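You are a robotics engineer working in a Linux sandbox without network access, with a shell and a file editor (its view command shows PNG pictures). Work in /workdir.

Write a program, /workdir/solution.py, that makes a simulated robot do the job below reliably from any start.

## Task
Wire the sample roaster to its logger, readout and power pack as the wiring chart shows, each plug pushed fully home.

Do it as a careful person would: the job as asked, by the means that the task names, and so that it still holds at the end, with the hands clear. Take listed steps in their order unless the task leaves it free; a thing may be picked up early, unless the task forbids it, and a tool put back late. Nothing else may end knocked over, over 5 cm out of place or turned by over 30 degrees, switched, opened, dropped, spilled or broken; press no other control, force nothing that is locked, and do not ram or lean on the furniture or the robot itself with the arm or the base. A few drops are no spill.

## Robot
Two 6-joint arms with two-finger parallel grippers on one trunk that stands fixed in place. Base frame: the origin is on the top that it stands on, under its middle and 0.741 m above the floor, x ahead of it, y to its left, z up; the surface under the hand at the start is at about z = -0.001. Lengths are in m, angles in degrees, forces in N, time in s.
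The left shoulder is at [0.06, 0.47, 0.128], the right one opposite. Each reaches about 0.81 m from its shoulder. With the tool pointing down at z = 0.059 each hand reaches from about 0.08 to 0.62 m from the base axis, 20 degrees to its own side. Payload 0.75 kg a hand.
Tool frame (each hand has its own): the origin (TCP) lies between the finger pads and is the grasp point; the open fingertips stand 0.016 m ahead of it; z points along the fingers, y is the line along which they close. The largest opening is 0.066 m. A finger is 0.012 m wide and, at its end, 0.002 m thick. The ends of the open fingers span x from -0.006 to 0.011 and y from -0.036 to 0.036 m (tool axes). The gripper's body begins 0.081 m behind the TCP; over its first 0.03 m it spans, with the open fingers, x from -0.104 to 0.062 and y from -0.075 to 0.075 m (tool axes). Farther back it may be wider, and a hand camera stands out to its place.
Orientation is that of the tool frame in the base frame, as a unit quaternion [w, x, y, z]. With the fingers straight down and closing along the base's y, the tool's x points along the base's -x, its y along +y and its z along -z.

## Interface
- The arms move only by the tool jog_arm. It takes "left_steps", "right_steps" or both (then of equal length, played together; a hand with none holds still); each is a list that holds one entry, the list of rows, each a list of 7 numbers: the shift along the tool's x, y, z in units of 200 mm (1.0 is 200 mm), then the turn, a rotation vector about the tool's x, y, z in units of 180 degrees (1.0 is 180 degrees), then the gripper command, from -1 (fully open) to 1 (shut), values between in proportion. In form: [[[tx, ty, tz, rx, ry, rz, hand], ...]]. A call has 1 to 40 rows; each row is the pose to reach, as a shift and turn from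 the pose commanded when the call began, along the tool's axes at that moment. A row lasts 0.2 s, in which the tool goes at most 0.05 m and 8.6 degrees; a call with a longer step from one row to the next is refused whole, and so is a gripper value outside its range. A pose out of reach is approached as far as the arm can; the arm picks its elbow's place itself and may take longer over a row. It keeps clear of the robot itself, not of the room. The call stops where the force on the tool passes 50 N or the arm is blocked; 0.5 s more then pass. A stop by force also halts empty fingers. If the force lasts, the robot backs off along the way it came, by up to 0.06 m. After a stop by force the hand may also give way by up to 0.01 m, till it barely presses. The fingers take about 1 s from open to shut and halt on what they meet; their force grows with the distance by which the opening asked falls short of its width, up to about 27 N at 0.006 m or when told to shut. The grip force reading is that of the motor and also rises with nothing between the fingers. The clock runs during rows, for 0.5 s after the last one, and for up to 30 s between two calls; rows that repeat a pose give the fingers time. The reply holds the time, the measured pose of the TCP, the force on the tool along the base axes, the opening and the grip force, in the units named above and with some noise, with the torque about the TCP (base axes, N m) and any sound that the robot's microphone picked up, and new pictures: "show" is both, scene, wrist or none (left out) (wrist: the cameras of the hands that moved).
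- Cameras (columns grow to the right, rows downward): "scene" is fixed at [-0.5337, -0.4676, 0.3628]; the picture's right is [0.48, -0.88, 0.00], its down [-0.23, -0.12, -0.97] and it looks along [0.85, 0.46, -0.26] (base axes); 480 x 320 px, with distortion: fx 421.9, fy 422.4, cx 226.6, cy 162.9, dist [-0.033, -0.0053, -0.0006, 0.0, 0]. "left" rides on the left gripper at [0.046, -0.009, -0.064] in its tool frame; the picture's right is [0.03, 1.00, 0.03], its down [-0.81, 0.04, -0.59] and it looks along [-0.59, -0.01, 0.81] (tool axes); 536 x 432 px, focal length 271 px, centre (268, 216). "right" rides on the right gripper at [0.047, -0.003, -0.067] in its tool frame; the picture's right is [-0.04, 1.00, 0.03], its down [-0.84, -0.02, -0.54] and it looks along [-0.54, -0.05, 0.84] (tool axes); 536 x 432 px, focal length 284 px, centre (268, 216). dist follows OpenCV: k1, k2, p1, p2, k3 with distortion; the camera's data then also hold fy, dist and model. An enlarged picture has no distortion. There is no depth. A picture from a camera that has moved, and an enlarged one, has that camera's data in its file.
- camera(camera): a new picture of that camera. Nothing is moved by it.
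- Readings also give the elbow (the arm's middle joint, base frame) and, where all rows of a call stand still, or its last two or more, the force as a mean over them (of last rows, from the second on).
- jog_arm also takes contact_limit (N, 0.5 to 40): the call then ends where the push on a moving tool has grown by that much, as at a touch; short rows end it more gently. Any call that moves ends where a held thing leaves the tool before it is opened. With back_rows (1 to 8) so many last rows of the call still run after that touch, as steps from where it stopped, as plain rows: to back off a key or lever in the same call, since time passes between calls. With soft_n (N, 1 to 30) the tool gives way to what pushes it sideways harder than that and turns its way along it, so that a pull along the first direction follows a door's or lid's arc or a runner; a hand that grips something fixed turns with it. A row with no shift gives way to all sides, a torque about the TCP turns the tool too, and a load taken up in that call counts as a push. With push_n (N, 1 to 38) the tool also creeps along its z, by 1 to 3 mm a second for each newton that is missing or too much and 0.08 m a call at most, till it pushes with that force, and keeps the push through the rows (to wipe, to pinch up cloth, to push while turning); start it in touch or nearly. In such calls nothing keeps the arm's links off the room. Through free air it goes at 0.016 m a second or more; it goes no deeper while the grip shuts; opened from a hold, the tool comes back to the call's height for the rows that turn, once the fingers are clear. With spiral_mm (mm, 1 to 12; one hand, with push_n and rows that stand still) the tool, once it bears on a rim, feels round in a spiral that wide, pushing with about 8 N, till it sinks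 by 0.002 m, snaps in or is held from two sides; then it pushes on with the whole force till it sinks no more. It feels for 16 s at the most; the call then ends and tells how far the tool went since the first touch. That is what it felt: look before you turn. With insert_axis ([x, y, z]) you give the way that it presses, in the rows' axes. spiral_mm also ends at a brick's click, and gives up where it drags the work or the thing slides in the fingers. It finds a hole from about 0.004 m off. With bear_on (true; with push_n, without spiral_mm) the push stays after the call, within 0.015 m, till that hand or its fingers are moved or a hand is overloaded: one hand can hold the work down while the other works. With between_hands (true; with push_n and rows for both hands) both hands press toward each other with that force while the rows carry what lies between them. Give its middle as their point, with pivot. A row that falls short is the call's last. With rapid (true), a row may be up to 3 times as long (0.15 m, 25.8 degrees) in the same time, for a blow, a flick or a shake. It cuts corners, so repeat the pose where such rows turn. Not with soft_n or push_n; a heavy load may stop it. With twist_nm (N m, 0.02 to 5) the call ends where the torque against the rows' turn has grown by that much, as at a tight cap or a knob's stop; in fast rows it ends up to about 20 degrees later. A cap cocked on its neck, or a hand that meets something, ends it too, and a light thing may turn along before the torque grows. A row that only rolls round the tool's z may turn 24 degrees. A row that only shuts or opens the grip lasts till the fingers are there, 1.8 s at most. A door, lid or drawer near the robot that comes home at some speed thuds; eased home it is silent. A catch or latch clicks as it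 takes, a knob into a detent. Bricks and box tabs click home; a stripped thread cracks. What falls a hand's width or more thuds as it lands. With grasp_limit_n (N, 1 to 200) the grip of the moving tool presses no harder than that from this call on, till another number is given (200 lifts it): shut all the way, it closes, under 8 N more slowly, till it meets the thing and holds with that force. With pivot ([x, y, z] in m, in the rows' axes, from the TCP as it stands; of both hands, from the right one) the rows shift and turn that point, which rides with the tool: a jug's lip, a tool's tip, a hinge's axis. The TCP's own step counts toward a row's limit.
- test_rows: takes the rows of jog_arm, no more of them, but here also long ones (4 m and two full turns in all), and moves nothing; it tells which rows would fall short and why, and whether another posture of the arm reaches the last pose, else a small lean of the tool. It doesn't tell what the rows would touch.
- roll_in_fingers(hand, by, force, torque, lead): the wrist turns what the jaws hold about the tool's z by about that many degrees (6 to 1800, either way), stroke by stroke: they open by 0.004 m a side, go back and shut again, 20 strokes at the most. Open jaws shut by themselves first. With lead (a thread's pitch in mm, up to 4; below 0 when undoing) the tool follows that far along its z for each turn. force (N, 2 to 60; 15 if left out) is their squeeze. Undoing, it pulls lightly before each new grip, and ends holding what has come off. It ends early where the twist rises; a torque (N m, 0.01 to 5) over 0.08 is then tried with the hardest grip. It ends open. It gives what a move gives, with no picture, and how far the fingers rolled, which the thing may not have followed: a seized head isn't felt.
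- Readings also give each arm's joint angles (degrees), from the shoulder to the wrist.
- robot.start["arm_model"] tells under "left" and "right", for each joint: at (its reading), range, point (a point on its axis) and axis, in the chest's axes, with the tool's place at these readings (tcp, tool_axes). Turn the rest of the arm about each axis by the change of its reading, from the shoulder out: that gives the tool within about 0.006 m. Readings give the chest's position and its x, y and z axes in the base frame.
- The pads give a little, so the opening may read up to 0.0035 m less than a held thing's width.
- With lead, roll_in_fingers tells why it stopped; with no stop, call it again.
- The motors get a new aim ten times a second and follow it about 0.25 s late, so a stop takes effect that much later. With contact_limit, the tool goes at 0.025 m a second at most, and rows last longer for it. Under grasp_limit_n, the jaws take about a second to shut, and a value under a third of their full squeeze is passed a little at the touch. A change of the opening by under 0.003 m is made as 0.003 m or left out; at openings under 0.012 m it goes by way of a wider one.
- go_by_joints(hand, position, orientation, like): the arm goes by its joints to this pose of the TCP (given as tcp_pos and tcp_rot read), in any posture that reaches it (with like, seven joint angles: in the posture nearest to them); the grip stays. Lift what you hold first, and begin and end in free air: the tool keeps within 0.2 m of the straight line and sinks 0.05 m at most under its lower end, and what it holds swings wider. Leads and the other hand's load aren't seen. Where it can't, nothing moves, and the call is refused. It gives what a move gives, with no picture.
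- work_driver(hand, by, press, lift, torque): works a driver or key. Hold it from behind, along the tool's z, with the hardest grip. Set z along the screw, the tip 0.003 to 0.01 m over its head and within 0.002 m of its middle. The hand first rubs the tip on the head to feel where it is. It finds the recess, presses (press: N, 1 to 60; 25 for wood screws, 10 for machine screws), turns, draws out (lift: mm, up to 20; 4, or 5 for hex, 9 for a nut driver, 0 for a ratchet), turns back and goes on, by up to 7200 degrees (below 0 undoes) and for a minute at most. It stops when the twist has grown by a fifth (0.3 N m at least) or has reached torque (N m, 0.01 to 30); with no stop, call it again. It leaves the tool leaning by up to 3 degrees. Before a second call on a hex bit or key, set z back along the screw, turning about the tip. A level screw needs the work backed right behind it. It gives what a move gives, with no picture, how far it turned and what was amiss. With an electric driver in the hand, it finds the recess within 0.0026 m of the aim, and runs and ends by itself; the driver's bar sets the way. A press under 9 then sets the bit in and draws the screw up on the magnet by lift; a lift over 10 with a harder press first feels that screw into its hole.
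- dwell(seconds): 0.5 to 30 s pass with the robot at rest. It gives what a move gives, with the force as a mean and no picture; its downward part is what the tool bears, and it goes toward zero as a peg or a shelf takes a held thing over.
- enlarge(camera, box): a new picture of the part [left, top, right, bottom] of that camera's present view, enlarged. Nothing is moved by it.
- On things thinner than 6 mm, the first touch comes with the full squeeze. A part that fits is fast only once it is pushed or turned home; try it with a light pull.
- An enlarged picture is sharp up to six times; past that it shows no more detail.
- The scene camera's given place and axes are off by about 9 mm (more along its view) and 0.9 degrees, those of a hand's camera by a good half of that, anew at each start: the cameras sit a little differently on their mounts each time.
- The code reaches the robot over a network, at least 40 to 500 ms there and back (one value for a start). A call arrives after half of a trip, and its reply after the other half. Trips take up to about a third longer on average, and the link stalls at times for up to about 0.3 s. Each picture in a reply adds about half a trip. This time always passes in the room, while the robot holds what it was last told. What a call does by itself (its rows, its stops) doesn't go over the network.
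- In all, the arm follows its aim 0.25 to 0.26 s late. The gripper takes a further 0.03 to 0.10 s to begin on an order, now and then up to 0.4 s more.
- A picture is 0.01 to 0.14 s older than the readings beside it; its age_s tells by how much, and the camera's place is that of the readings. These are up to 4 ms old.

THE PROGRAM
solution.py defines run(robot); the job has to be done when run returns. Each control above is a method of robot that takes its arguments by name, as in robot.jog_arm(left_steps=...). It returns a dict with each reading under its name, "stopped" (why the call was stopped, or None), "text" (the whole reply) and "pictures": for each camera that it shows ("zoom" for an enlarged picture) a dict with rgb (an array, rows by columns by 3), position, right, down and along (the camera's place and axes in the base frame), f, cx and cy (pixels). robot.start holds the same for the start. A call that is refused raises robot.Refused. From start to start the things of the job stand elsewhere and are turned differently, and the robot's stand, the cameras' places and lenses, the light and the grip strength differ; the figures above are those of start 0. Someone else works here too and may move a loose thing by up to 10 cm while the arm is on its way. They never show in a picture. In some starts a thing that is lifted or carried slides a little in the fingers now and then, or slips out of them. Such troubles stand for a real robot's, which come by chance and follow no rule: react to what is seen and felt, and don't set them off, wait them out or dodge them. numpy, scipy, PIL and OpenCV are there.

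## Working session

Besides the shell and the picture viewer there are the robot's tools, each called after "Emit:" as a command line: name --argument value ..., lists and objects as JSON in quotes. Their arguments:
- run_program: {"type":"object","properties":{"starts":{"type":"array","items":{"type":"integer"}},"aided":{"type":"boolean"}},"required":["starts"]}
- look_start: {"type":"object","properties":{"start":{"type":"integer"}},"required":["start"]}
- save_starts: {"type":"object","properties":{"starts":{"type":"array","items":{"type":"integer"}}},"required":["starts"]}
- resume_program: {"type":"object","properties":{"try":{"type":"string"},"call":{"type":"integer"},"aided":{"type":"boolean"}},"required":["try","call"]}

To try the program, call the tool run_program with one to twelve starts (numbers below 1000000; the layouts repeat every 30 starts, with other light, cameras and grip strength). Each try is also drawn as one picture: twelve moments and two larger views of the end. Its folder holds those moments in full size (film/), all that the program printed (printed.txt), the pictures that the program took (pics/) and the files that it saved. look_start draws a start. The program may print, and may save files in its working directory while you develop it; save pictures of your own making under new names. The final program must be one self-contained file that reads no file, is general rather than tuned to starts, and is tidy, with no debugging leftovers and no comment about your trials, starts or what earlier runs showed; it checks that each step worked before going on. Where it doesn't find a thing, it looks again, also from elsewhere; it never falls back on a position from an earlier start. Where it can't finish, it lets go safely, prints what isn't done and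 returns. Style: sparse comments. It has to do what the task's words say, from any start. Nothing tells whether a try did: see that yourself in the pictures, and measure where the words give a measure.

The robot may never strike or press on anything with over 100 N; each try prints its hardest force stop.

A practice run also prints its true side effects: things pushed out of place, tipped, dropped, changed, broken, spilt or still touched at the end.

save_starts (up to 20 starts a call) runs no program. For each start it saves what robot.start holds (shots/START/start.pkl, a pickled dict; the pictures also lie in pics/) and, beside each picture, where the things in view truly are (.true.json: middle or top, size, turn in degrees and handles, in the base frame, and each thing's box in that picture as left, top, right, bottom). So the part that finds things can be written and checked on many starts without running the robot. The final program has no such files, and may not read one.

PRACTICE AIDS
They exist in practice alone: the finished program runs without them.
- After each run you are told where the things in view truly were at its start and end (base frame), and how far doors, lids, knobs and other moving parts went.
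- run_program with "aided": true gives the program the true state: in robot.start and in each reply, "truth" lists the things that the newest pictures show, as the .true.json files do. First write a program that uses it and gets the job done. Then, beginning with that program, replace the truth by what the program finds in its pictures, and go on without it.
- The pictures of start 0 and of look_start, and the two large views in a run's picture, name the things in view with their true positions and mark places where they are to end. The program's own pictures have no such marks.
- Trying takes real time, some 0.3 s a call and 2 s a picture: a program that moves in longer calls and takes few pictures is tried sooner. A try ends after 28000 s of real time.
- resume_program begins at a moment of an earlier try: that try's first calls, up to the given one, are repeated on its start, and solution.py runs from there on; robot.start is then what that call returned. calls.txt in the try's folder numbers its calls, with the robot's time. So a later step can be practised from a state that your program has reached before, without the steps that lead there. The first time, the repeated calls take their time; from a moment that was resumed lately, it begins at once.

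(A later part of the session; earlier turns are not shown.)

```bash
            frames[-1:] = frame, shifted(frame, -0.005 * frame[:3, 0])
            if merit > 0.35:
                sure = len(frames) - 1
        return frames[:sure]

    def note(self, view):
        work = self.work
        top = Top(view, work.level + BODY[2], work.white[view.arm], work.fronts)
        row, column = np.round((top.corner[:2] - self.CORNER) * 1000).astype(int)
        marks = self.marks[row:row + 600, column:column + 600]
        marks[top.seen] = 0
        for number, colour in enumerate(COLOURS):
            marks[top.leads[colour]] = number + 1
        expected = [plug for plug in self.plugs if top.shows(plug.place, 0.03)]
        self.plugs = [plug for plug in self.plugs if plug not in expected]
        seated = [(socket.colour, view.onto(view.project(socket.place - BODY[0] * work.ahead), top.corner, UP))
                  for socket in work.sockets if socket.filled]
        for colour in COLOURS:
            for _, frame in sorted(top.plugs(colour), key=lambda found: -found[0]):
                known = seated + self.mistakes + [(plug.colour, plug.place) for plug in self.plugs]
                if not top.shows(frame[:3, 3], 0.014) or any(
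                        other == colour and norm(place - frame[:3, 3]) < 0.016 for other, place in known):
                    continue
                both = [Plug(colour, frame @ level_pose((0, 0, 0), flip)) for flip in (0, 180)]
                cords = [len(self.trace(plug, 0.03)) for plug in both]
                if max(cords) >= 3:
                    self.plugs.append(both[np.argmax(cords)])
        for plug in expected:
            if all(norm(other.place - plug.place) > 0.03 for other in self.loose(plug.colour)):
                self.lost_at[plug.colour] = plug.place
        keep('top', [view], plugs=[(p.colour, p.frame) for p in self.plugs])
        return top

    def look_down(self, place, arm, aside=0):
        """Looks at a place from above, with this arm if it can."""
        work = self.work
        for arm in sorted(work.arms, key=lambda other: other is not arm):
            for dip, distance, turned in itertools.product((82, 72, 95, 108, 62), (0.22, 0.18),
                                                           (aside, -25, 25, -55, -90)):
                tool = watch_pose(arm, place, work.yaw + turned * arm.side, dip, distance, 16)
                if work.admits(arm, tool, WIDE, 0.02):
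                    work.travel(arm, tool, WIDE)
                    return self.note(arm.look())
        return None

    def search(self, wanted, looks):
        """Looks over the bench until as many plugs of each colour are known as are wanted."""
        work = self.work
        places = apply(work.fronts, patch(-0.56, -0.02, -0.78, 0.78, 0.06)) + (work.level + BODY[2]) * UP
        places = places[(places[:, 0] > -0.04) & (np.abs(places[:, 1]) < np.where(places[:, 0] < 0.17, 0.37, 0.58))]
        for _ in range(looks):
            missing = [colour for colour in wanted if len(self.loose(colour)) < wanted[colour]]
            if not missing or not len(places):
                return
            known = [plug.place for plug in self.loose(missing[0])]
            if known and missing[0] not in self.lost_at:
                cost = np.abs(norm(places - known[0]) - 0.4)
            else:
                cost = norm(places - self.lost_at.get(missing[0], [0.25, 0, 0]))
            lead = np.argwhere(self.marks[::3, ::3] == COLOURS.index(missing[0]) + 1) * 0.003 + self.CORNER
            if len(lead):
                cost += norm(places[:, None, :2] - lead).min(1)
            place = places[cost.argmin()]
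            log('search', missing, place)
            nearer = work.arms[0 if place[1] > 0 else 1]
            top = self.look_down(place, work.busy if work.busy and abs(place[1]) < 0.1 else nearer)
            places = places[norm(places - place) > 0]
            if top:
                places = places[~top.shows(places, 0.045)]

    def inspect(self, plug, arm, aside):
        """Looks closely at where the plug was last seen, and returns it as it lies now."""
        for _ in range(3):
            top = self.look_down(plug.place, arm, aside)
            near = [other for other in self.loose(plug.colour) if norm(other.place - plug.place) < 0.15]
            if not top or not near:
                self.plugs = [other for other in self.plugs if other is not plug]
                raise Trouble(f'the {plug.colour} plug is no longer where it was')
            before, plug = plug, min(near, key=lambda other: norm(other.place - plug.place))
            if norm(plug.place - before.place) < 0.03:
                break
        view = top.view.arm.look(plug.place, 0.08)
        spread = 0.004, 0.004, 0.0015, 0.1, 0.1, 0.12, 0.003 if self.scales else 0.025
        variants = either_way(y=0.002) + either_way(roll=np.pi / 2)[:1]
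        frame, _, share = fit_plug([view], plug.frame, self.scale, spread, variants)
        log('inspect', plug.colour, frame[:3, 3], round(heading(frame[:3, 0])), round(share, 2), 'd', round(self.work.local(frame[:3, 3])[0], 3))
        keep('inspect', [view], plug=frame, scale=self.scale, first=plug.frame)
        if share < 0.4:
            self.plugs.remove(plug)
            self.mistakes.append((plug.colour, plug.place))
            raise Trouble(f'what looked like a {plug.colour} plug is none')
        plug.frame = frame
        return plug
EOF
cat > dev/p7_job.py <<'EOF'


# ---------------------------------------------------------------- planning

STRADDLE = 0.025
# The fingers' ends and the room between them, with a margin; y is in parts of half the opening.
JAWS = np.array([(x, y, FINGERTIP[2] - up) for up in np.arange(0, 0.04, 0.003) for y in np.linspace(-1.35, 1.35, 23)
                 for x in np.arange(-0.004 - 0.44 * up, 0.0105 + 0.26 * up, 0.0015)])
SPOT = patch(-0.03, 0.035, -0.025, 0.025, 0.002)


def grip_pose(lean, shift, reverse=False):
    """The tool in the frame of the plug that it holds."""
    tool = tool_pose((0, 0, 0), 180 * reverse, lean)
    return shifted(tool, [shift, 0, 0.0008] - apply(tool, FINGERTIP))


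def roll_in_hand(held):
    return np.arctan2(-held[1, 2], held[1, 1])


class Planner:
    """Chooses the order, the grips and the places."""

    def __init__(self, work, bench):
        self.work, self.bench = work, bench
        self.tried = []

    def sockets(self, colour, filled):
        return [socket for socket in self.work.sockets if socket.colour == colour and socket.filled == filled]

    def tip(self, socket):
        return np.array([(BODY[0] + PIN_LENGTH[socket.kind]) * self.bench.scale, 0, 0])

    def aim(self, socket, held, place):
        """The tool's pose with the tip of the held plug at that place in the socket's frame."""
        roll = roll_in_hand(held)
        held = rolled(held, -np.pi * np.round(roll / np.pi) if socket.kind == 'usb' else -roll)
        return socket.frame @ pose(place=place - self.tip(socket)) @ inverse(held)

    def can_seat(self, arm, held, socket, margin=0.003, reserve=4):
        far, home = (self.aim(socket, held, [depth, 0, 0]) for depth in (-0.024, PIN_LENGTH[socket.kind] + margin))
        return (abs(home[2, 1]) < 0.3 and -0.1 < home[:3, 2] @ self.work.ahead < 0.75
                and arm.solve(far, reserve) is not None and self.work.admits(arm, home, STRADDLE, 0.001, reserve))

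    def seating_grips(self, socket):
        grips = itertools.product(self.work.arms, [grip_pose(lean, -0.003) for lean in range(10, 45, 5)])
        return [(arm, grip) for arm, grip in grips if self.can_seat(arm, inverse(grip), socket)]

    def arm_for(self, socket):
        able = [arm for arm, _ in self.seating_grips(socket)]
        return max(self.work.arms, key=lambda arm: able.count(arm) - norm(arm.points[0] - socket.place))

    def course(self, plug, socket):
        """Roughly how the plug's lead will run once the plug is in the socket."""
        mates = [other.frame for other in self.bench.loose(plug.colour) if other is not plug]
        seated = [apply(each.frame, [[-0.02, 0, 0], [-0.2, 0, 0]]) for each in self.sockets(plug.colour, True)]
        ends = seated + [apply(frame, [[-0.02, 0, 0], [-0.12, 0, 0]]) for frame in mates + [plug.frame]]
        controls = np.r_[apply(socket.frame, [[-0.02, 0, 0], [-0.2, 0, 0]]), ends[0][::-1]]
        t = np.linspace(0, 1, 40)
        return np.c_[(1 - t) ** 3, 3 * t * (1 - t) ** 2, 3 * t ** 2 * (1 - t), t ** 3] @ controls

    def next_pair(self):
        """The plug nearest to the instruments first, unless its lead would then lie on other loose plugs."""
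        pairs = []
        for plug in self.bench.plugs:
            sockets = self.sockets(plug.colour, False)
            if not sockets:
                continue
            x, y, _ = self.work.local(plug.place)
            mates = [self.work.local(other.place)[1] for other in self.bench.loose(plug.colour) if other is not plug]
            socket = sockets[0 if (y > np.mean(mates) if mates else plug.frame[1, 0] > 0) else -1]
            course = self.course(plug, socket)
            risk = sum(np.exp(-(norm((course - other.place)[:, :2]).min() / 0.04) ** 2)
                       for other in self.bench.plugs if other.colour != plug.colour)
            pairs.append((-x + 0.15 * risk + 0.05 * socket.setbacks, plug, socket))
        if not pairs:
            self.bench.mistakes = []
            raise Trouble('no plug is found for the sockets that are left')
        return min(pairs, key=lambda pair: pair[0])[1:]

    def hindrance(self, tool, opening, colour, own_width):
        """How much of the room that the fingers need is taken up by leads."""
        points = JAWS * [1, opening / 2, 1]
        height = np.interp(self.work.local(tool[:3, 3])[0], [-0.12, -0.06], [0.014, 0.03])
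        points = points[apply(tool, points)[:, 2] < self.work.level + height]
        own, others = self.bench.marks_at(apply(tool, points), colour)
        return np.mean(others | own & (np.abs(points[:, 1]) > own_width / 2 + 0.005)) if len(points) else 0.0

    def choose_grip(self, plug, socket, tolerance):
        """The best arm and grip, by preference one that also suits the socket; None if there is none."""
        tried = [choice for colour, place, choice in self.tried
                 if colour == plug.colour and norm(place - plug.place) < 0.015]
        options, favourite = [], self.arm_for(socket)
        for choice in itertools.product(self.work.arms, (30, 25, 35, 20, 40, 15, 10, 0, -15, -25),
                                        (0, -0.004, 0.003, -0.008, 0.008), (False, True)):
            arm, lean, shift, reverse = choice
            tool = plug.upright() @ grip_pose(lean, shift, reverse)
            hindrance = self.hindrance(tool, STRADDLE, plug.colour, 2 * BODY[1])
            if (hindrance > tolerance or tool[2, 0] < -0.72 or arm.solve(shifted(tool, 0.04 * UP), 3) is None
                    or not self.work.admits(arm, tool, STRADDLE, 0.003)):
                continue
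            direct = not reverse and self.can_seat(arm, inverse(tool) @ plug.frame, socket)
            again = sum((arm is other[0]) * (0.2 + 0.2 * (abs(lean - other[1]) < 8)) + 0.2 * (shift == other[2])
                        for other in tried)
            options.append((10 * hindrance + abs(lean - 29) / 80 + abs(shift) * 25 + 0.05 * (arm is not favourite)
                            + (not direct) + 0.2 * reverse + again, choice))
        if not options:
            return None
        cost, choice = min(options, key=lambda option: option[0])
        log('grip', round(cost, 2), choice[0].name, *choice[1:])
        self.tried.append((plug.colour, plug.place, choice))
        return choice[0], grip_pose(*choice[1:])

    def spot_cost(self, spot, origin, socket):
        """What speaks against leaving the socket's plug there."""
        place = spot[:3, 3]
        x, y, _ = self.work.local(place)
        if x > -0.06 or y > self.work.row[0, 1] or any(
                norm(place - other.place) > max(0.24, norm(origin - other.place) - 0.02)
                for other in self.sockets(socket.colour, True)):
            return np.inf
        return 0.2 * norm(place - socket.place) + 3 * self.bench.clutter(spot, SPOT, socket.colour)

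    def within_grasp(self, spot, grips):
        return any(all(self.work.admits(arm, spot @ level_pose(lift * UP, swing) @ grip, STRADDLE, 0.008)
                       for swing, lift in ((20, 0.05), (-20, 0.05), (0, 0))) for arm, grip in grips)

    def resting_pose(self, arm, held, socket):
        """Where to lay the held plug so that it can be taken to its socket: the tool's pose and the plug's."""
        work, now = self.work, arm.tool() @ held
        square = rolled(held, -roll_in_hand(held))
        square = rolled(square, np.pi * (square[2, 2] > 0))
        tip_over = socket.kind == 'usb' and abs(np.sin(roll_in_hand(held))) > 0.7
        spots, yaw = [], (heading(now[:3, 0]) - work.yaw + 180) % 360 - 180
        for x, y in patch(-0.28, -0.08, -0.24, 0.24, 0.025)[:, :2] + [0, work.local(now[:3, 3])[1]]:
            place = apply(work.fronts, [x, y, work.level + BODY[2] * self.bench.scale])
            for part in (1, 0.6, 0.3, 0):
                spot = level_pose(place, work.yaw + part * yaw)
                cost = self.spot_cost(spot, now[:3, 3], socket) + 0.5 * norm(place - now[:3, 3])
                spots.append((cost + abs(part * yaw) / 4000, spot))
        spots = [spot for cost, spot in sorted(spots, key=lambda entry: entry[0]) if cost < np.inf]
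        for grips in (self.seating_grips(socket), [(other, grip_pose(0, 0)) for other in work.arms]):
            for spot, tilt in itertools.product(spots, (0.8, -0.8) if tip_over else (0,)):
                tool = shifted(rolled(spot, tilt), (0.014 if tilt else 0.002) * UP) @ inverse(square)
                if work.admits(arm, tool, STRADDLE, 0.01) and self.within_grasp(spot, grips):
                    on_the_way = [heading(arm.tool(q)[:3, :3] @ held[:3, 0])
                                  for q in np.linspace(arm.q, arm.solve(tool), 9)]
                    if np.abs(np.unwrap([work.yaw] + on_the_way, period=360) - work.yaw)[-1] < 180:
                        return tool, spot
        raise Trouble(f'there is no free spot for the {socket.colour} plug')

    def towing(self, plug, socket):
        """An arm, where it takes the plug's cord, where it pulls it to and where the plug will be; or None."""
        work, options, holds = self.work, [], {}
        cord = self.bench.trace(plug, 0.2)
        for number, frame in list(enumerate(cord))[1::2]:
            chord = (frame[:3, 3] - plug.place) * [1, 1, 0]
            for swing, length in itertools.product(range(-90, 91, 30), (0.04, 0.06, 0.09, 0.12)):
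                pull = length * turn(UP * np.radians(swing)) @ unit(chord)
                spot = level_pose(plug.place + chord + pull - norm(chord) * unit(chord + pull), heading(-chord - pull))
                track = level_pose(frame[:3, 3], heading(pull)), patch(0, length, -0.008, 0.008, 0.002)
                options.append((self.spot_cost(spot, plug.place, socket) + norm(chord) + 0.3 * length
                                + abs(swing) / 2000 + 0.3 * self.bench.clutter(*track, plug.colour), number, pull, spot))
            holds[number] = []
            for lean, reverse in itertools.product((5, 18, -10, 30, -22), (False, True)):
                tool = frame @ grip_pose(lean, 0, reverse)
                lowest = apply(tool, FINGER[0])[:, 2].min()
                tool = shifted(tool, (work.level - lowest) * UP)
                if self.hindrance(tool, 0.02, plug.colour, 2 * CORD_RADIUS) < 0.003:
                    holds[number] += [(arm, tool) for arm in sorted(work.arms, key=lambda arm: arm is not work.busy)
                                      if all(work.admits(arm, shifted(tool, up * UP), 0.02, 0.004) for up in (0, 0.04))]
        grips = [(arm, grip_pose(lean, 0, reverse)) for arm in work.arms for lean in (0, 25) for reverse in (0, 1)]
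        for cost, number, pull, spot in sorted(options, key=lambda option: option[0]):
            for arm, tool in holds[number] if cost < np.inf else []:
                end = shifted(tool, pull + 0.012 * UP)
                if work.admits(arm, end, STRADDLE, 0.008) and self.within_grasp(spot, grips):
                    log('tow', round(cost, 2), number, arm.name, pull.round(3))
                    return arm, tool, end, spot
        return None

    def raking(self, plug):
        """An arm and where the heels of its fingertips get behind a plug that lies by the instruments; or None."""
        work, heel = self.work, FINGER[0][1]
        top = apply(plug.frame, CORNERS * BODY * self.bench.scale)[:, 2].max()
        arms = sorted(work.arms, key=lambda arm: norm(arm.points[0] - plug.place))
        for beyond, aside, arm, lean in itertools.product(np.arange(0.018, -0.008, -0.002), (0, -20, 20), arms,
                                                          (24, 30, 18)):
            tool = tool_pose((0, 0, 0), work.yaw + aside * arm.side, lean)
            place = np.r_[(plug.place + beyond * work.ahead)[:2], top - (0.007 if beyond > 0.011 else 0.004)]
            tool = shifted(tool, place - apply(tool, heel))
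            end = shifted(tool, -(0.05 + max(beyond - 0.01, 0)) * work.ahead)
            if all(work.admits(arm, each, 0.012, 0.002) for each in (tool, shifted(tool, 0.03 * UP), end)):
                log('rake', round(beyond, 3), aside, arm.name, lean)
                return arm, tool, end
        return None


class Mouth:
    """Where a socket's mouth is felt to be, relative to where it was seen along this ray."""

    FUNNEL = 0.002

    def __init__(self, ray):
        draws = np.random.default_rng(0).normal(size=(3000, 4))
        self.places = 0.0014 * draws[:, 3:] * ray + 0.0006 * draws[:, :3]
        self.weights = np.ones(len(draws))

    def best(self):
        near = norm(self.places[:300, None, 1:] - self.places[:, 1:]) < 0.001
        return np.average(self.places, axis=0, weights=self.weights * near[(near @ self.weights).argmax()])

    def missed(self, tip):
        depth, off = (tip - self.places)[:, 0], norm((tip - self.places)[:, 1:])
        self.weights *= 0.03 + np.exp(-((depth - np.maximum(self.FUNNEL - off, 0)) / 0.0008) ** 2)
        self.weights *= np.interp(off, [0.0008, 0.0016], [0.2, 1])


# ---------------------------------------------------------------- the job

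class Wiring:
    def __init__(self, work, bench):
        self.work, self.bench, self.plan = work, bench, Planner(work, bench)
        self.held = None

    def descend(self, arm, tool, opening):
        self.work.travel(arm, shifted(tool, 0.03 * UP), opening)
        arm.run_up(shifted(tool, 0.014 * UP), -0.016 * UP, 1)
        arm.run_up(tool, -0.026 * UP)
        log('  down', (tool[:3, :3].T @ (arm.tool() - tool)[:3, 3] * 1000).round(1))

    def take(self, plug, arm, grip):
        bench, views = self.bench, []
        for height in (0.04, 0.014):
            hover = shifted(plug.upright() @ grip, height * UP)
            if views:
                arm.opening = STRADDLE
                arm.run_up(hover, -0.024 * UP, 1)
            else:
                self.work.travel(arm, hover, 0.032)
            views.append(arm.look(plug.place, 0.07))
            spread = 0.003, 0.003, 0.0015, 0.1, 0.1, 0.06, 0.003 if len(bench.scales) > 2 else 0.03
            frame, scale, share = fit_plug(views, plug.frame, bench.scale, spread,
                                           either_way(x=0.003) + either_way(roll=np.pi / 2)[:1] + either_way(roll=0.7))
            log('  hover', ((frame - plug.frame)[:3, 3] * 1000).round(1), frame[2, :3].round(2), round(scale, 3), round(share, 2), 'z', round((frame[2, 3] - self.work.level) * 1000, 1))
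            keep('hover', views[-1:], plug=frame, scale=scale, first=plug.frame)
            tool = Plug(plug.colour, frame).upright() @ grip
            if share < 0.5 or not self.work.admits(arm, tool, STRADDLE, 0.0001, 0):
                raise Trouble(f'the {plug.colour} plug does not lie as it seemed to')
            plug.frame = frame
        if share > 0.85:
            bench.scales.append(scale)
        arm.run_up(tool, -0.028 * UP)
        miss = apply(arm.tool(), FINGERTIP) - apply(tool, FINGERTIP)
        log('  miss', (miss @ plug.upright()[:3, :3] * 1000).round(1))
        if norm(miss) > 0.004:
            raise Trouble(f'the fingers do not get down beside the {plug.colour} plug')
        arm.set_fingers(0)
        width = arm.width / bench.scale
        log('  shut', round(width * 1000, 1))
        if not 2 * BODY[2] - 0.0035 < width < 2 * BODY[1] + 0.0007:
            raise Trouble(f'the fingers do not hold the {plug.colour} plug alone')
        held = inverse(arm.tool()) @ plug.frame
        held[1, 3] = 0
        self.held = rolled(held, np.pi / 2 * (width < 2 * BODY[2] + 0.0005) - roll_in_hand(held))
        bench.plugs.remove(plug)
        nose = patch(0, 0.035, -0.009, 0.009)
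        if bench.clutter(plug.upright(), nose, plug.colour) > 0.02 or self.work.local(apply(frame, nose))[:, 0].max() > 0:
            drawn = shifted(tool, 0.003 * UP - 0.035 * unit(frame[:3, 0] * [1, 1, 0]))
            if self.work.admits(arm, drawn, arm.width, 0.002, 0):
                arm.go(drawn, step=0.01)

    def see_held(self, arm):
        """Measures how the plug sits in the fingers."""
        if arm.width < 0.008:
            raise Trouble('the plug has slipped out')
        view = arm.look(apply(arm.tool() @ self.held, [0.005, 0, 0]), 0.058)
        frame, _, share = fit_plug([view], view.tool @ self.held, self.bench.scale,
                                   (0.003, 0.0025, 0.0025, 0.06, 0.15, 0.15, 1e-4),
                                   either_way(pitch=0.35, x=0.006, z=0.004, yaw=0.35), 0.004)
        held = inverse(view.tool) @ frame
        log('  held', (held[:3, 3] * 1000).round(1), np.degrees(turn_vector(self.held[:3, :3].T @ held[:3, :3])).round(1), round(share, 2))
        keep('held', [view], plug=frame, scale=self.bench.scale, first=view.tool @ self.held)
        if share < 0.55:
            raise Trouble('the plug does not sit well in the fingers')
        self.held = inverse(view.tool) @ frame
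        return view

    def carry(self, arm, goal, back):
        """Turns the plug early on its way, so that the slack of its lead goes away from the instruments."""
        work, start, ways = self.work, arm.tool(), []
        for height, away in ((0.075, back), (0.085, 0.15), (0.1, -1)):
            first, last = work.raised(arm, start, height, away), work.raised(arm, goal, height, away)
            turned = work.raised(arm, pose(goal[:3, :3], (0.7 * first + 0.3 * last)[:3, 3]), height, away)
            lifted, above = work.raised(arm, start, 0.045, -1), work.raised(arm, goal, height, -1)
            ways += [[lifted, first, *middle, last, above, goal] for middle in ([turned], [])]
        work.take_way(arm, ways, arm.width, 0.025)

    def let_go(self, arm):
        self.held = None
        arm.set_fingers(STRADDLE, 2)
        tool = arm.tool()
        ways = [[self.work.raised(arm, shifted(tool, 0.04 * way), 0, -1)] for way in (unit(UP - tool[:3, 2]), UP)]
        self.work.take_way(arm, ways, STRADDLE, 0.015)

    def lay_down(self, arm, socket):
        tool, spot = self.plan.resting_pose(arm, self.held, socket)
        log('lay down', spot[:3, 3], round(heading(spot[:3, 0])))
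        self.carry(arm, tool, 0.07)
        self.bench.plugs.append(Plug(socket.colour, spot))
        self.let_go(arm)

    def tow(self, plug, arm, tool, end, spot):
        """Draws a plug by its cord out from under other leads."""
        self.descend(arm, tool, 0.02)
        keep('tow', [arm.look(apply(tool, FINGERTIP), 0.07)])
        arm.set_fingers(0)
        log('  cord', round(arm.width * 1000, 1))
        if not 0.001 < arm.width < 0.008:
            raise Trouble(f'the fingers do not hold the {plug.colour} cord alone')
        arm.go(shifted(tool, 0.008 * UP), end, step=0.012)
        plug.frame = spot
        self.let_go(arm)

    def rake(self, plug, arm, tool, end):
        self.descend(arm, tool, 0.012)
        arm.go(end, step=0.008)
        plug.frame = shifted(plug.frame, -0.025 * self.work.ahead)
        arm.go(self.work.raised(arm, end, 0.06, -1), step=0.015)

    def tip_in(self, arm, socket):
        return apply(inverse(socket.frame) @ arm.tool() @ self.held, self.plan.tip(socket))

    def push(self, arm, socket, mouth):
        """Presses the held plug in as long as its pin finds the way. True if it is in."""
        pin, force = PIN_LENGTH[socket.kind] * self.bench.scale, 10
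        while force < 42 and not socket.snapped:
            depth, *off = self.tip_in(arm, socket) - mouth
            entered = depth > Mouth.FUNNEL + 0.0013
            if not entered and (force > 18 or norm(off) > 0.002 or force > 10 and depth < 0.001):
                return False
            socket.snapped = arm.press(force * socket.frame[:3, 0], apply(self.held, self.plan.tip(socket)),
                                       np.clip(pin - depth, 0.001, 0.004) if entered else 0.002)
            log('    press', force, (self.tip_in(arm, socket) * 1000).round(1), '*' * socket.snapped)
            progress = self.tip_in(arm, socket)[0] - mouth[0] - depth
            force += 7.5 * (progress < 0.0025)
            if depth + progress > pin + 0.002:
                break
        if not socket.snapped:
            self.see_held(arm)
        return socket.snapped or self.tip_in(arm, socket)[0] > Mouth.FUNNEL + 0.002

    def insert(self, arm, socket):
        ready, run = np.array([-0.022, 0, -0.002]), 0.016 * socket.frame[:3, 0]
        socket.snapped = False
        self.carry(arm, self.plan.aim(socket, self.held, ready), 0.1)
        for _ in range(2):
            view = self.see_held(arm)
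            sight = socket.sight(view)
            log('  sight', None if sight is None else (apply(inverse(socket.frame), sight) * 1000).round(2))
            if sight is not None:
                socket.frame[:3, 3] = sight
            if not self.plan.can_seat(arm, self.held, socket, 0, 0):
                raise Trouble('the plug has slid too far in the fingers')
            mouth = Mouth(-unit(apply(inverse(socket.frame), view.place)))
            arm.run_up(self.plan.aim(socket, self.held, [-0.007, 0, 0]), run, 1)
            for _ in range(4):
                best = mouth.best()
                for depth, trust in ((-0.004, 0.6), (0.0012, 0)):
                    arm.run_up(self.plan.aim(socket, self.held, best + [depth, 0, 0]), run, trust)
                    log('    advance' if depth > 0 else '    before', (self.tip_in(arm, socket) * 1000).round(1), 'for', *(best * 1000).round(1))
                if self.push(arm, socket, best):
                    socket.filled = True
                    return
                mouth.missed(self.tip_in(arm, socket))
            arm.go(self.plan.aim(socket, self.held, ready), step=0.006)
        raise Trouble(f'the {socket.colour} plug does not go in')

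    def seated_gap(self, arm, socket):
        """How far the socket's plug stands off its front, or None if no plug is seen there."""
        scale, view = self.bench.scale, arm.look(apply(socket.frame, [-0.016, 0, 0]), 0.06)
        home = socket.frame @ pose(place=[-BODY[0] * scale, 0, 0])
        variants = [(x, 0, 0, roll, 0, 0) for roll in (0, np.pi / 2, 0.8, -0.8) for x in (0, -0.003, -0.007)]
        frame, _, share = fit_plug([view], home, scale, (0.003, 0.001, 1e-4, 0.15, 0.02, 0.02, 0.005), variants[1:], 0.003)
        gap = -apply(inverse(home), frame[:3, 3])[0]
        log('  gap', socket.colour, round(gap * 1000, 1), round(share, 2))
        keep('seated', [view], plug=frame, scale=scale)
        return gap if share > 0.5 else None

    def shove(self, socket, gap):
        """Pushes a plug that stands proud home by its back, with the fingers shut on its strain relief."""
        arm = self.plan.arm_for(socket)
        back = socket.frame @ pose(place=[-2 * BODY[0] * self.bench.scale - gap, 0, -0.0035])
        tools = [tool for tool in (back @ grip_pose(lean, -0.0075) for lean in (32, 26, 38, 20, 14, 8))
                 if all(arm.solve(shifted(tool, up * UP), 1) is not None for up in (0, 0.05))]
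        if not tools:
            raise Trouble(f'no hand can push the {socket.colour} plug home')
        self.descend(arm, tools[0], 0.016)
        arm.set_fingers(0)
        log('  shove', round(arm.width * 1000, 1))
        for force in (12, 20, 27, 33, 39):
            snapped = arm.press(force * socket.frame[:3, 0], FINGER[0][0], 0.003)
            log('    shove', force, (apply(inverse(back) @ arm.tool(), FINGER[0][0]) * 1000).round(1), snapped)
            if snapped:
                socket.snapped = True
                break
        self.let_go(arm)

    def make_sure(self, arm, socket):
        """Checks that the socket's plug is home, and pushes it there if it stands proud."""
        for count in range(3):
            gap = self.seated_gap(arm, socket)
            if gap is None or gap > (0.0025 if socket.snapped else 0.0005):
                top = self.bench.look_down(socket.place - 0.02 * self.work.ahead, arm)
                gap = self.seated_gap(top.view.arm, socket) if top else gap
            socket.filled = gap is not None
            socket.home = socket.filled and gap < (0.002 if socket.snapped else 0.001 if count else -1)
            if socket.home or not socket.filled or count == 2:
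                return
            self.shove(socket, gap)
            arm = self.work.busy

    def serve(self, plug, socket):
        """One go at getting this plug into this socket, or at least to a better place."""
        plan = self.plan
        plug = self.bench.inspect(plug, plan.arm_for(socket), (0, -25, 25)[socket.setbacks % 3])
        choice = plan.choose_grip(plug, socket, 0.006)
        if choice is None:
            rake = self.work.local(plug.place)[0] > -0.05 and socket.setbacks % 2 == 0 and plan.raking(plug)
            if rake:
                return self.rake(plug, *rake)
            tow = plan.towing(plug, socket)
            if tow:
                return self.tow(plug, *tow)
            choice = plan.choose_grip(plug, socket, 0.02 * socket.setbacks)
            if choice is None:
                raise Trouble(f'no hand can get at the {plug.colour} plug')
        arm, grip = choice
        self.take(plug, arm, grip)
        if grip[0, 0] > 0 or not plan.can_seat(arm, self.held, socket, 0.0005, 1):
            return self.lay_down(arm, socket)
        self.insert(arm, socket)
        self.let_go(arm)
        self.make_sure(arm, socket)

    def recover(self, socket):
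        arm = self.work.busy
        if arm is None:
            return
        try:
            if self.held is not None:
                self.bench.lost_at[socket.colour] = arm.tool()[:3, 3]
                if arm.width > 0.002:
                    arm.go(self.work.raised(arm, arm.tool(), 0, 0.06), step=0.008)
                    return self.lay_down(arm, socket)
        except Trouble as trouble:
            log('!! recover', trouble)
        try:
            if self.held is not None or self.work.local(arm.tool()[:3, 3])[2] < 0.07:
                self.let_go(arm)
        except Trouble as trouble:
            log('!! recover', trouble)

    def wire(self):
        sockets = self.work.sockets
        for _ in range(26):
            if all(socket.filled for socket in sockets):
                break
            socket = None
            try:
                wanted = {colour: len(self.plan.sockets(colour, False)) for colour in COLOURS}
                self.bench.search(wanted, 4 if any(wanted[plug.colour] for plug in self.bench.plugs) else 40)
                plug, socket = self.plan.next_pair()
                log('== next', plug.colour, sockets.index(socket))
                self.serve(plug, socket)
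            except Trouble as trouble:
                log('!! trouble', trouble)
                if socket:
                    socket.setbacks += 1
                self.recover(socket)
        log('RESULT', ''.join('+' if s.home else '?' if s.filled else '-' for s in sockets))
        for socket in sockets:
            if socket.filled:
                top = self.bench.look_down(socket.place - 0.02 * self.work.ahead, self.plan.arm_for(socket))
                if top: self.seated_gap(top.view.arm, socket)
                else: log('no view')
        self.work.retire()


def run(robot):
    work, views = survey([Arm(robot, name) for name in ('left', 'right')])
    Wiring(work, Bench(work, views)).wire()
EOF
python3 - <<'EOF'
exec(open('/workdir/tmp/ed.py').read())
sub('dev/p3_panel.py',("        self.filled = False\n","        self.filled = self.snapped = self.home = False\n        self.setbacks = 0\n"))
sub('dev/zdev.py',("'left joints', 'right joints'))]","'left joints', 'right joints', 'stops so far', 'heard: snap'))]"),("log('   ~', o['t'], x)","log('   ~', o['t'], [y[:90] for y in x])"))
EOF
cat > tmp/t7.py <<'EOF'
exec(open('/workdir/dev/devlib.py').read())
_log=log
def log(*a): pass
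def setup(st):
    arms,R=load(f'/workdir/runs/013_start{st}'); D={t:(v,d) for t,v,d in R}
    work=interpret(arms,D['cal'][1]['points'],D['near'][0],D['reading'][0]+D['far'][0])
    for a in arms: a.q=a.solve(parked(a))
    return arms,work,Bench(work,D['above'][0]),D
if len(sys.argv)>1:
  for st in map(int,sys.argv[1:]):
    arms,work,bench,D=setup(st); P=Planner(work,bench)
    print(st,{c[0]:len(bench.loose(c)) for c in COLOURS},'trace',[len(bench.trace(p,.2)) for p in bench.plugs],'grips',[len(P.seating_grips(s)) for s in work.sockets])
    o=[]
    while bench.plugs:
        try: p,s=P.next_pair()
        except Trouble: break
        t=time.time();c=P.choose_grip(p,s,.006);t1=time.time();tw=P.towing(p,s)
        ch=P.tried[-1][2] if c else None
        o.append(f"{p.colour[0]}{work.sockets.index(s)}:"+(f"{ch[0].name[0]}{ch[1]}{'' if not ch[3] and P.can_seat(c[0],inverse(c[1]),s) else 'L'}" if c else 'NONE')+('' if tw else '(notow)'))
        bench.plugs.remove(p);s.filled=True
    print('   ',*o,round(t1-t,1),round(time.time()-t1,1),flush=True)
EOF
(python3 tmp/t7.py 120 121 122 123 124 > tmp/a.txt 2>&1 & python3 tmp/t7.py 125 126 127 128 129 130 > tmp/b.txt 2>&1; wait; cat tmp/a.txt tmp/b.txt)
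```

```text
120 {'r': 2, 'y': 2, 'g': 2, 'b': 2, 'w': 3} trace [3, 13, 40, 40, 38, 40, 40, 40, 34, 40, 40] grips [3, 3, 3, 14, 14, 13, 10, 7, 7, 3]
    g3:r30 g2:l30 b6:NONE b8:r10 w7:r30 r0:l30 r4:NONE(notow) y5:r0L w9:r20 y1:r30L 0.3 0.5
121 {'r': 2, 'y': 2, 'g': 2, 'b': 2, 'w': 2} trace [40, 40, 40, 40, 40, 40, 40, 40, 40, 40] grips [3, 3, 3, 7, 7, 11, 12, 9, 7, 7]
    b6:NONE(notow) g2:l30 g3:l30 b8:r10L(notow) r0:l30 r4:NONE y5:r30 w9:r30 y1:r30L w7:r30 0.5 1.0
122 {'r': 2, 'y': 2, 'g': 2, 'b': 2, 'w': 3} trace [40, 14, 32, 40, 40, 40, 12, 40, 40, 40, 23] grips [3, 3, 3, 10, 14, 14, 11, 7, 7, 7]
    w7:r35 g3:r30(notow) g2:l30 w9:NONE(notow) b8:r30 b6:NONE(notow) r0:l30 r4:r30L y1:r30L y5:r30 0.4 0.8
123 {'r': 2, 'y': 2, 'g': 2, 'b': 2, 'w': 4} trace [40, 40, 40, 40, 40, 40, 0, 0, 40, 40, 40, 40] grips [3, 3, 3, 7, 11, 13, 10, 7, 7, 7]
    g3:NONE b8:r30 w9:r30 g2:l30 w7:NONE r0:l30 y1:r30L b6:NONE r4:l30 y5:r30 0.3 0.5
124 {'r': 2, 'y': 1, 'g': 2, 'b': 2, 'w': 2} trace [40, 2, 37, 9, 40, 40, 40, 40, 40] grips [3, 3, 3, 14, 11, 8, 7, 7, 7, 3]
    g3:r30 g2:l30 r4:NONE(notow) r0:l30 b8:r30 w9:r20 b6:r30 y5:l30L w7:NONE(notow) 0.5 0.0
125 {'r': 2, 'y': 2, 'g': 2, 'b': 2, 'w': 2} trace [40, 40, 40, 40, 40, 40, 40, 40, 40, 40] grips [3, 3, 3, 14, 13, 10, 7, 7, 7, 6]
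    g3:r30 w7:r30 g2:l30L r0:l30 b8:r30 y5:r30 b6:NONE r4:r30 w9:r30 y1:l30 0.5 0.9
126 {'r': 2, 'y': 2, 'g': 2, 'b': 2, 'w': 2} trace [40, 40, 40, 40, 40, 40, 40, 40, 40, 40] grips [3, 3, 3, 14, 11, 7, 7, 7, 7, 4]
    g2:l30 g3:r30 b6:NONE(notow) r0:l30 r4:r30 b8:NONE w9:r25 y1:l30 y5:r0L w7:r30 0.4 0.5
127 {'r': 2, 'y': 2, 'g': 2, 'b': 1, 'w': 3} trace [39, 40, 40, 40, 40, 0, 40, 40, 40, 40] grips [3, 3, 3, 14, 14, 11, 8, 7, 7, 5]
    g3:r30 b8:NONE(notow) w9:r30 g2:l30 r0:l30 r4:r15 w7:r30 y5:r30 y1:l30 0.3 0.7
128 {'r': 2, 'y': 2, 'g': 2, 'b': 2, 'w': 3} trace [40, 10, 40, 40, 40, 40, 40, 40, 40, 40, 40] grips [3, 3, 3, 11, 10, 7, 7, 7, 7, 5]
    g3:r30 b6:r30 g2:l15L r0:l30 r4:r30L b8:r30L w7:r30 y1:l30 w9:r10 y5:l40L 0.2 0.8
129 {'r': 2, 'y': 2, 'g': 2, 'b': 2, 'w': 4} trace [40, 40, 40, 40, 40, 40, 40, 40, 0, 0, 40, 40] grips [3, 3, 3, 14, 14, 13, 10, 7, 7, 6]
    g3:r25 g2:NONE b8:NONE r0:l30 w9:r30 y1:r30L r4:l30 b6:r30 y5:r15L w7:r30 0.4 0.9
130 {'r': 2, 'y': 1, 'g': 2, 'b': 2, 'w': 4} trace [40, 40, 40, 40, 40, 40, 40, 40, 4, 0, 40] grips [3, 3, 3, 12, 12, 9, 7, 7, 7, 7]
    g3:NONE r4:r30 w7:r35 b8:r30 w9:r30 b6:r30 r0:l30 g2:l30 y5:r10L 0.1 0.8
```

```bash
cd /workdir && ls dev tmp && wc -l dev/*.py && cat build.sh
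```

```text
dev:
base0.py
devlib.py
main_f.py
main_m.py
main_survey.py
main_x.py
main_x1.py
p0_dev.py
p1_core.py
p2_calib.py
p3_panel.py
p4_plugs.py
p5_survey.py
p6_bench.py
p7_job.py
xload.py
zdev.py

tmp:
a.txt
a1.py
a2.py
a3.py
b.txt
ba.py
bad.py
cache
design.py
ed.py
fitk.py
fr.py
ins.py
lay.py
m.png
m2.png
ma.py
ma2.py
map.py
mkcache.py
o1
o2
scenes.png
scenes0.png
scenes1.png
sfm.py
show.py
stats.py
t.py
t1.py
t2.py
t3.py
t4.py
t5.py
t6.py
t7.py
v1.py
w.py
wf.py
wf2.py
    25 dev/base0.py
    41 dev/devlib.py
    33 dev/main_f.py
    30 dev/main_m.py
    41 dev/main_survey.py
     2 dev/main_x.py
    71 dev/main_x1.py
    15 dev/p0_dev.py
   347 dev/p1_core.py
   150 dev/p2_calib.py
   157 dev/p3_panel.py
   193 dev/p4_plugs.py
   157 dev/p5_survey.py
   165 dev/p6_bench.py
   492 dev/p7_job.py
    17 dev/xload.py
    40 dev/zdev.py
  1976 total
#!/bin/bash
cd /workdir; cat dev/p[0-9]*.py $@ > solution.py; python3 -m py_compile solution.py
```

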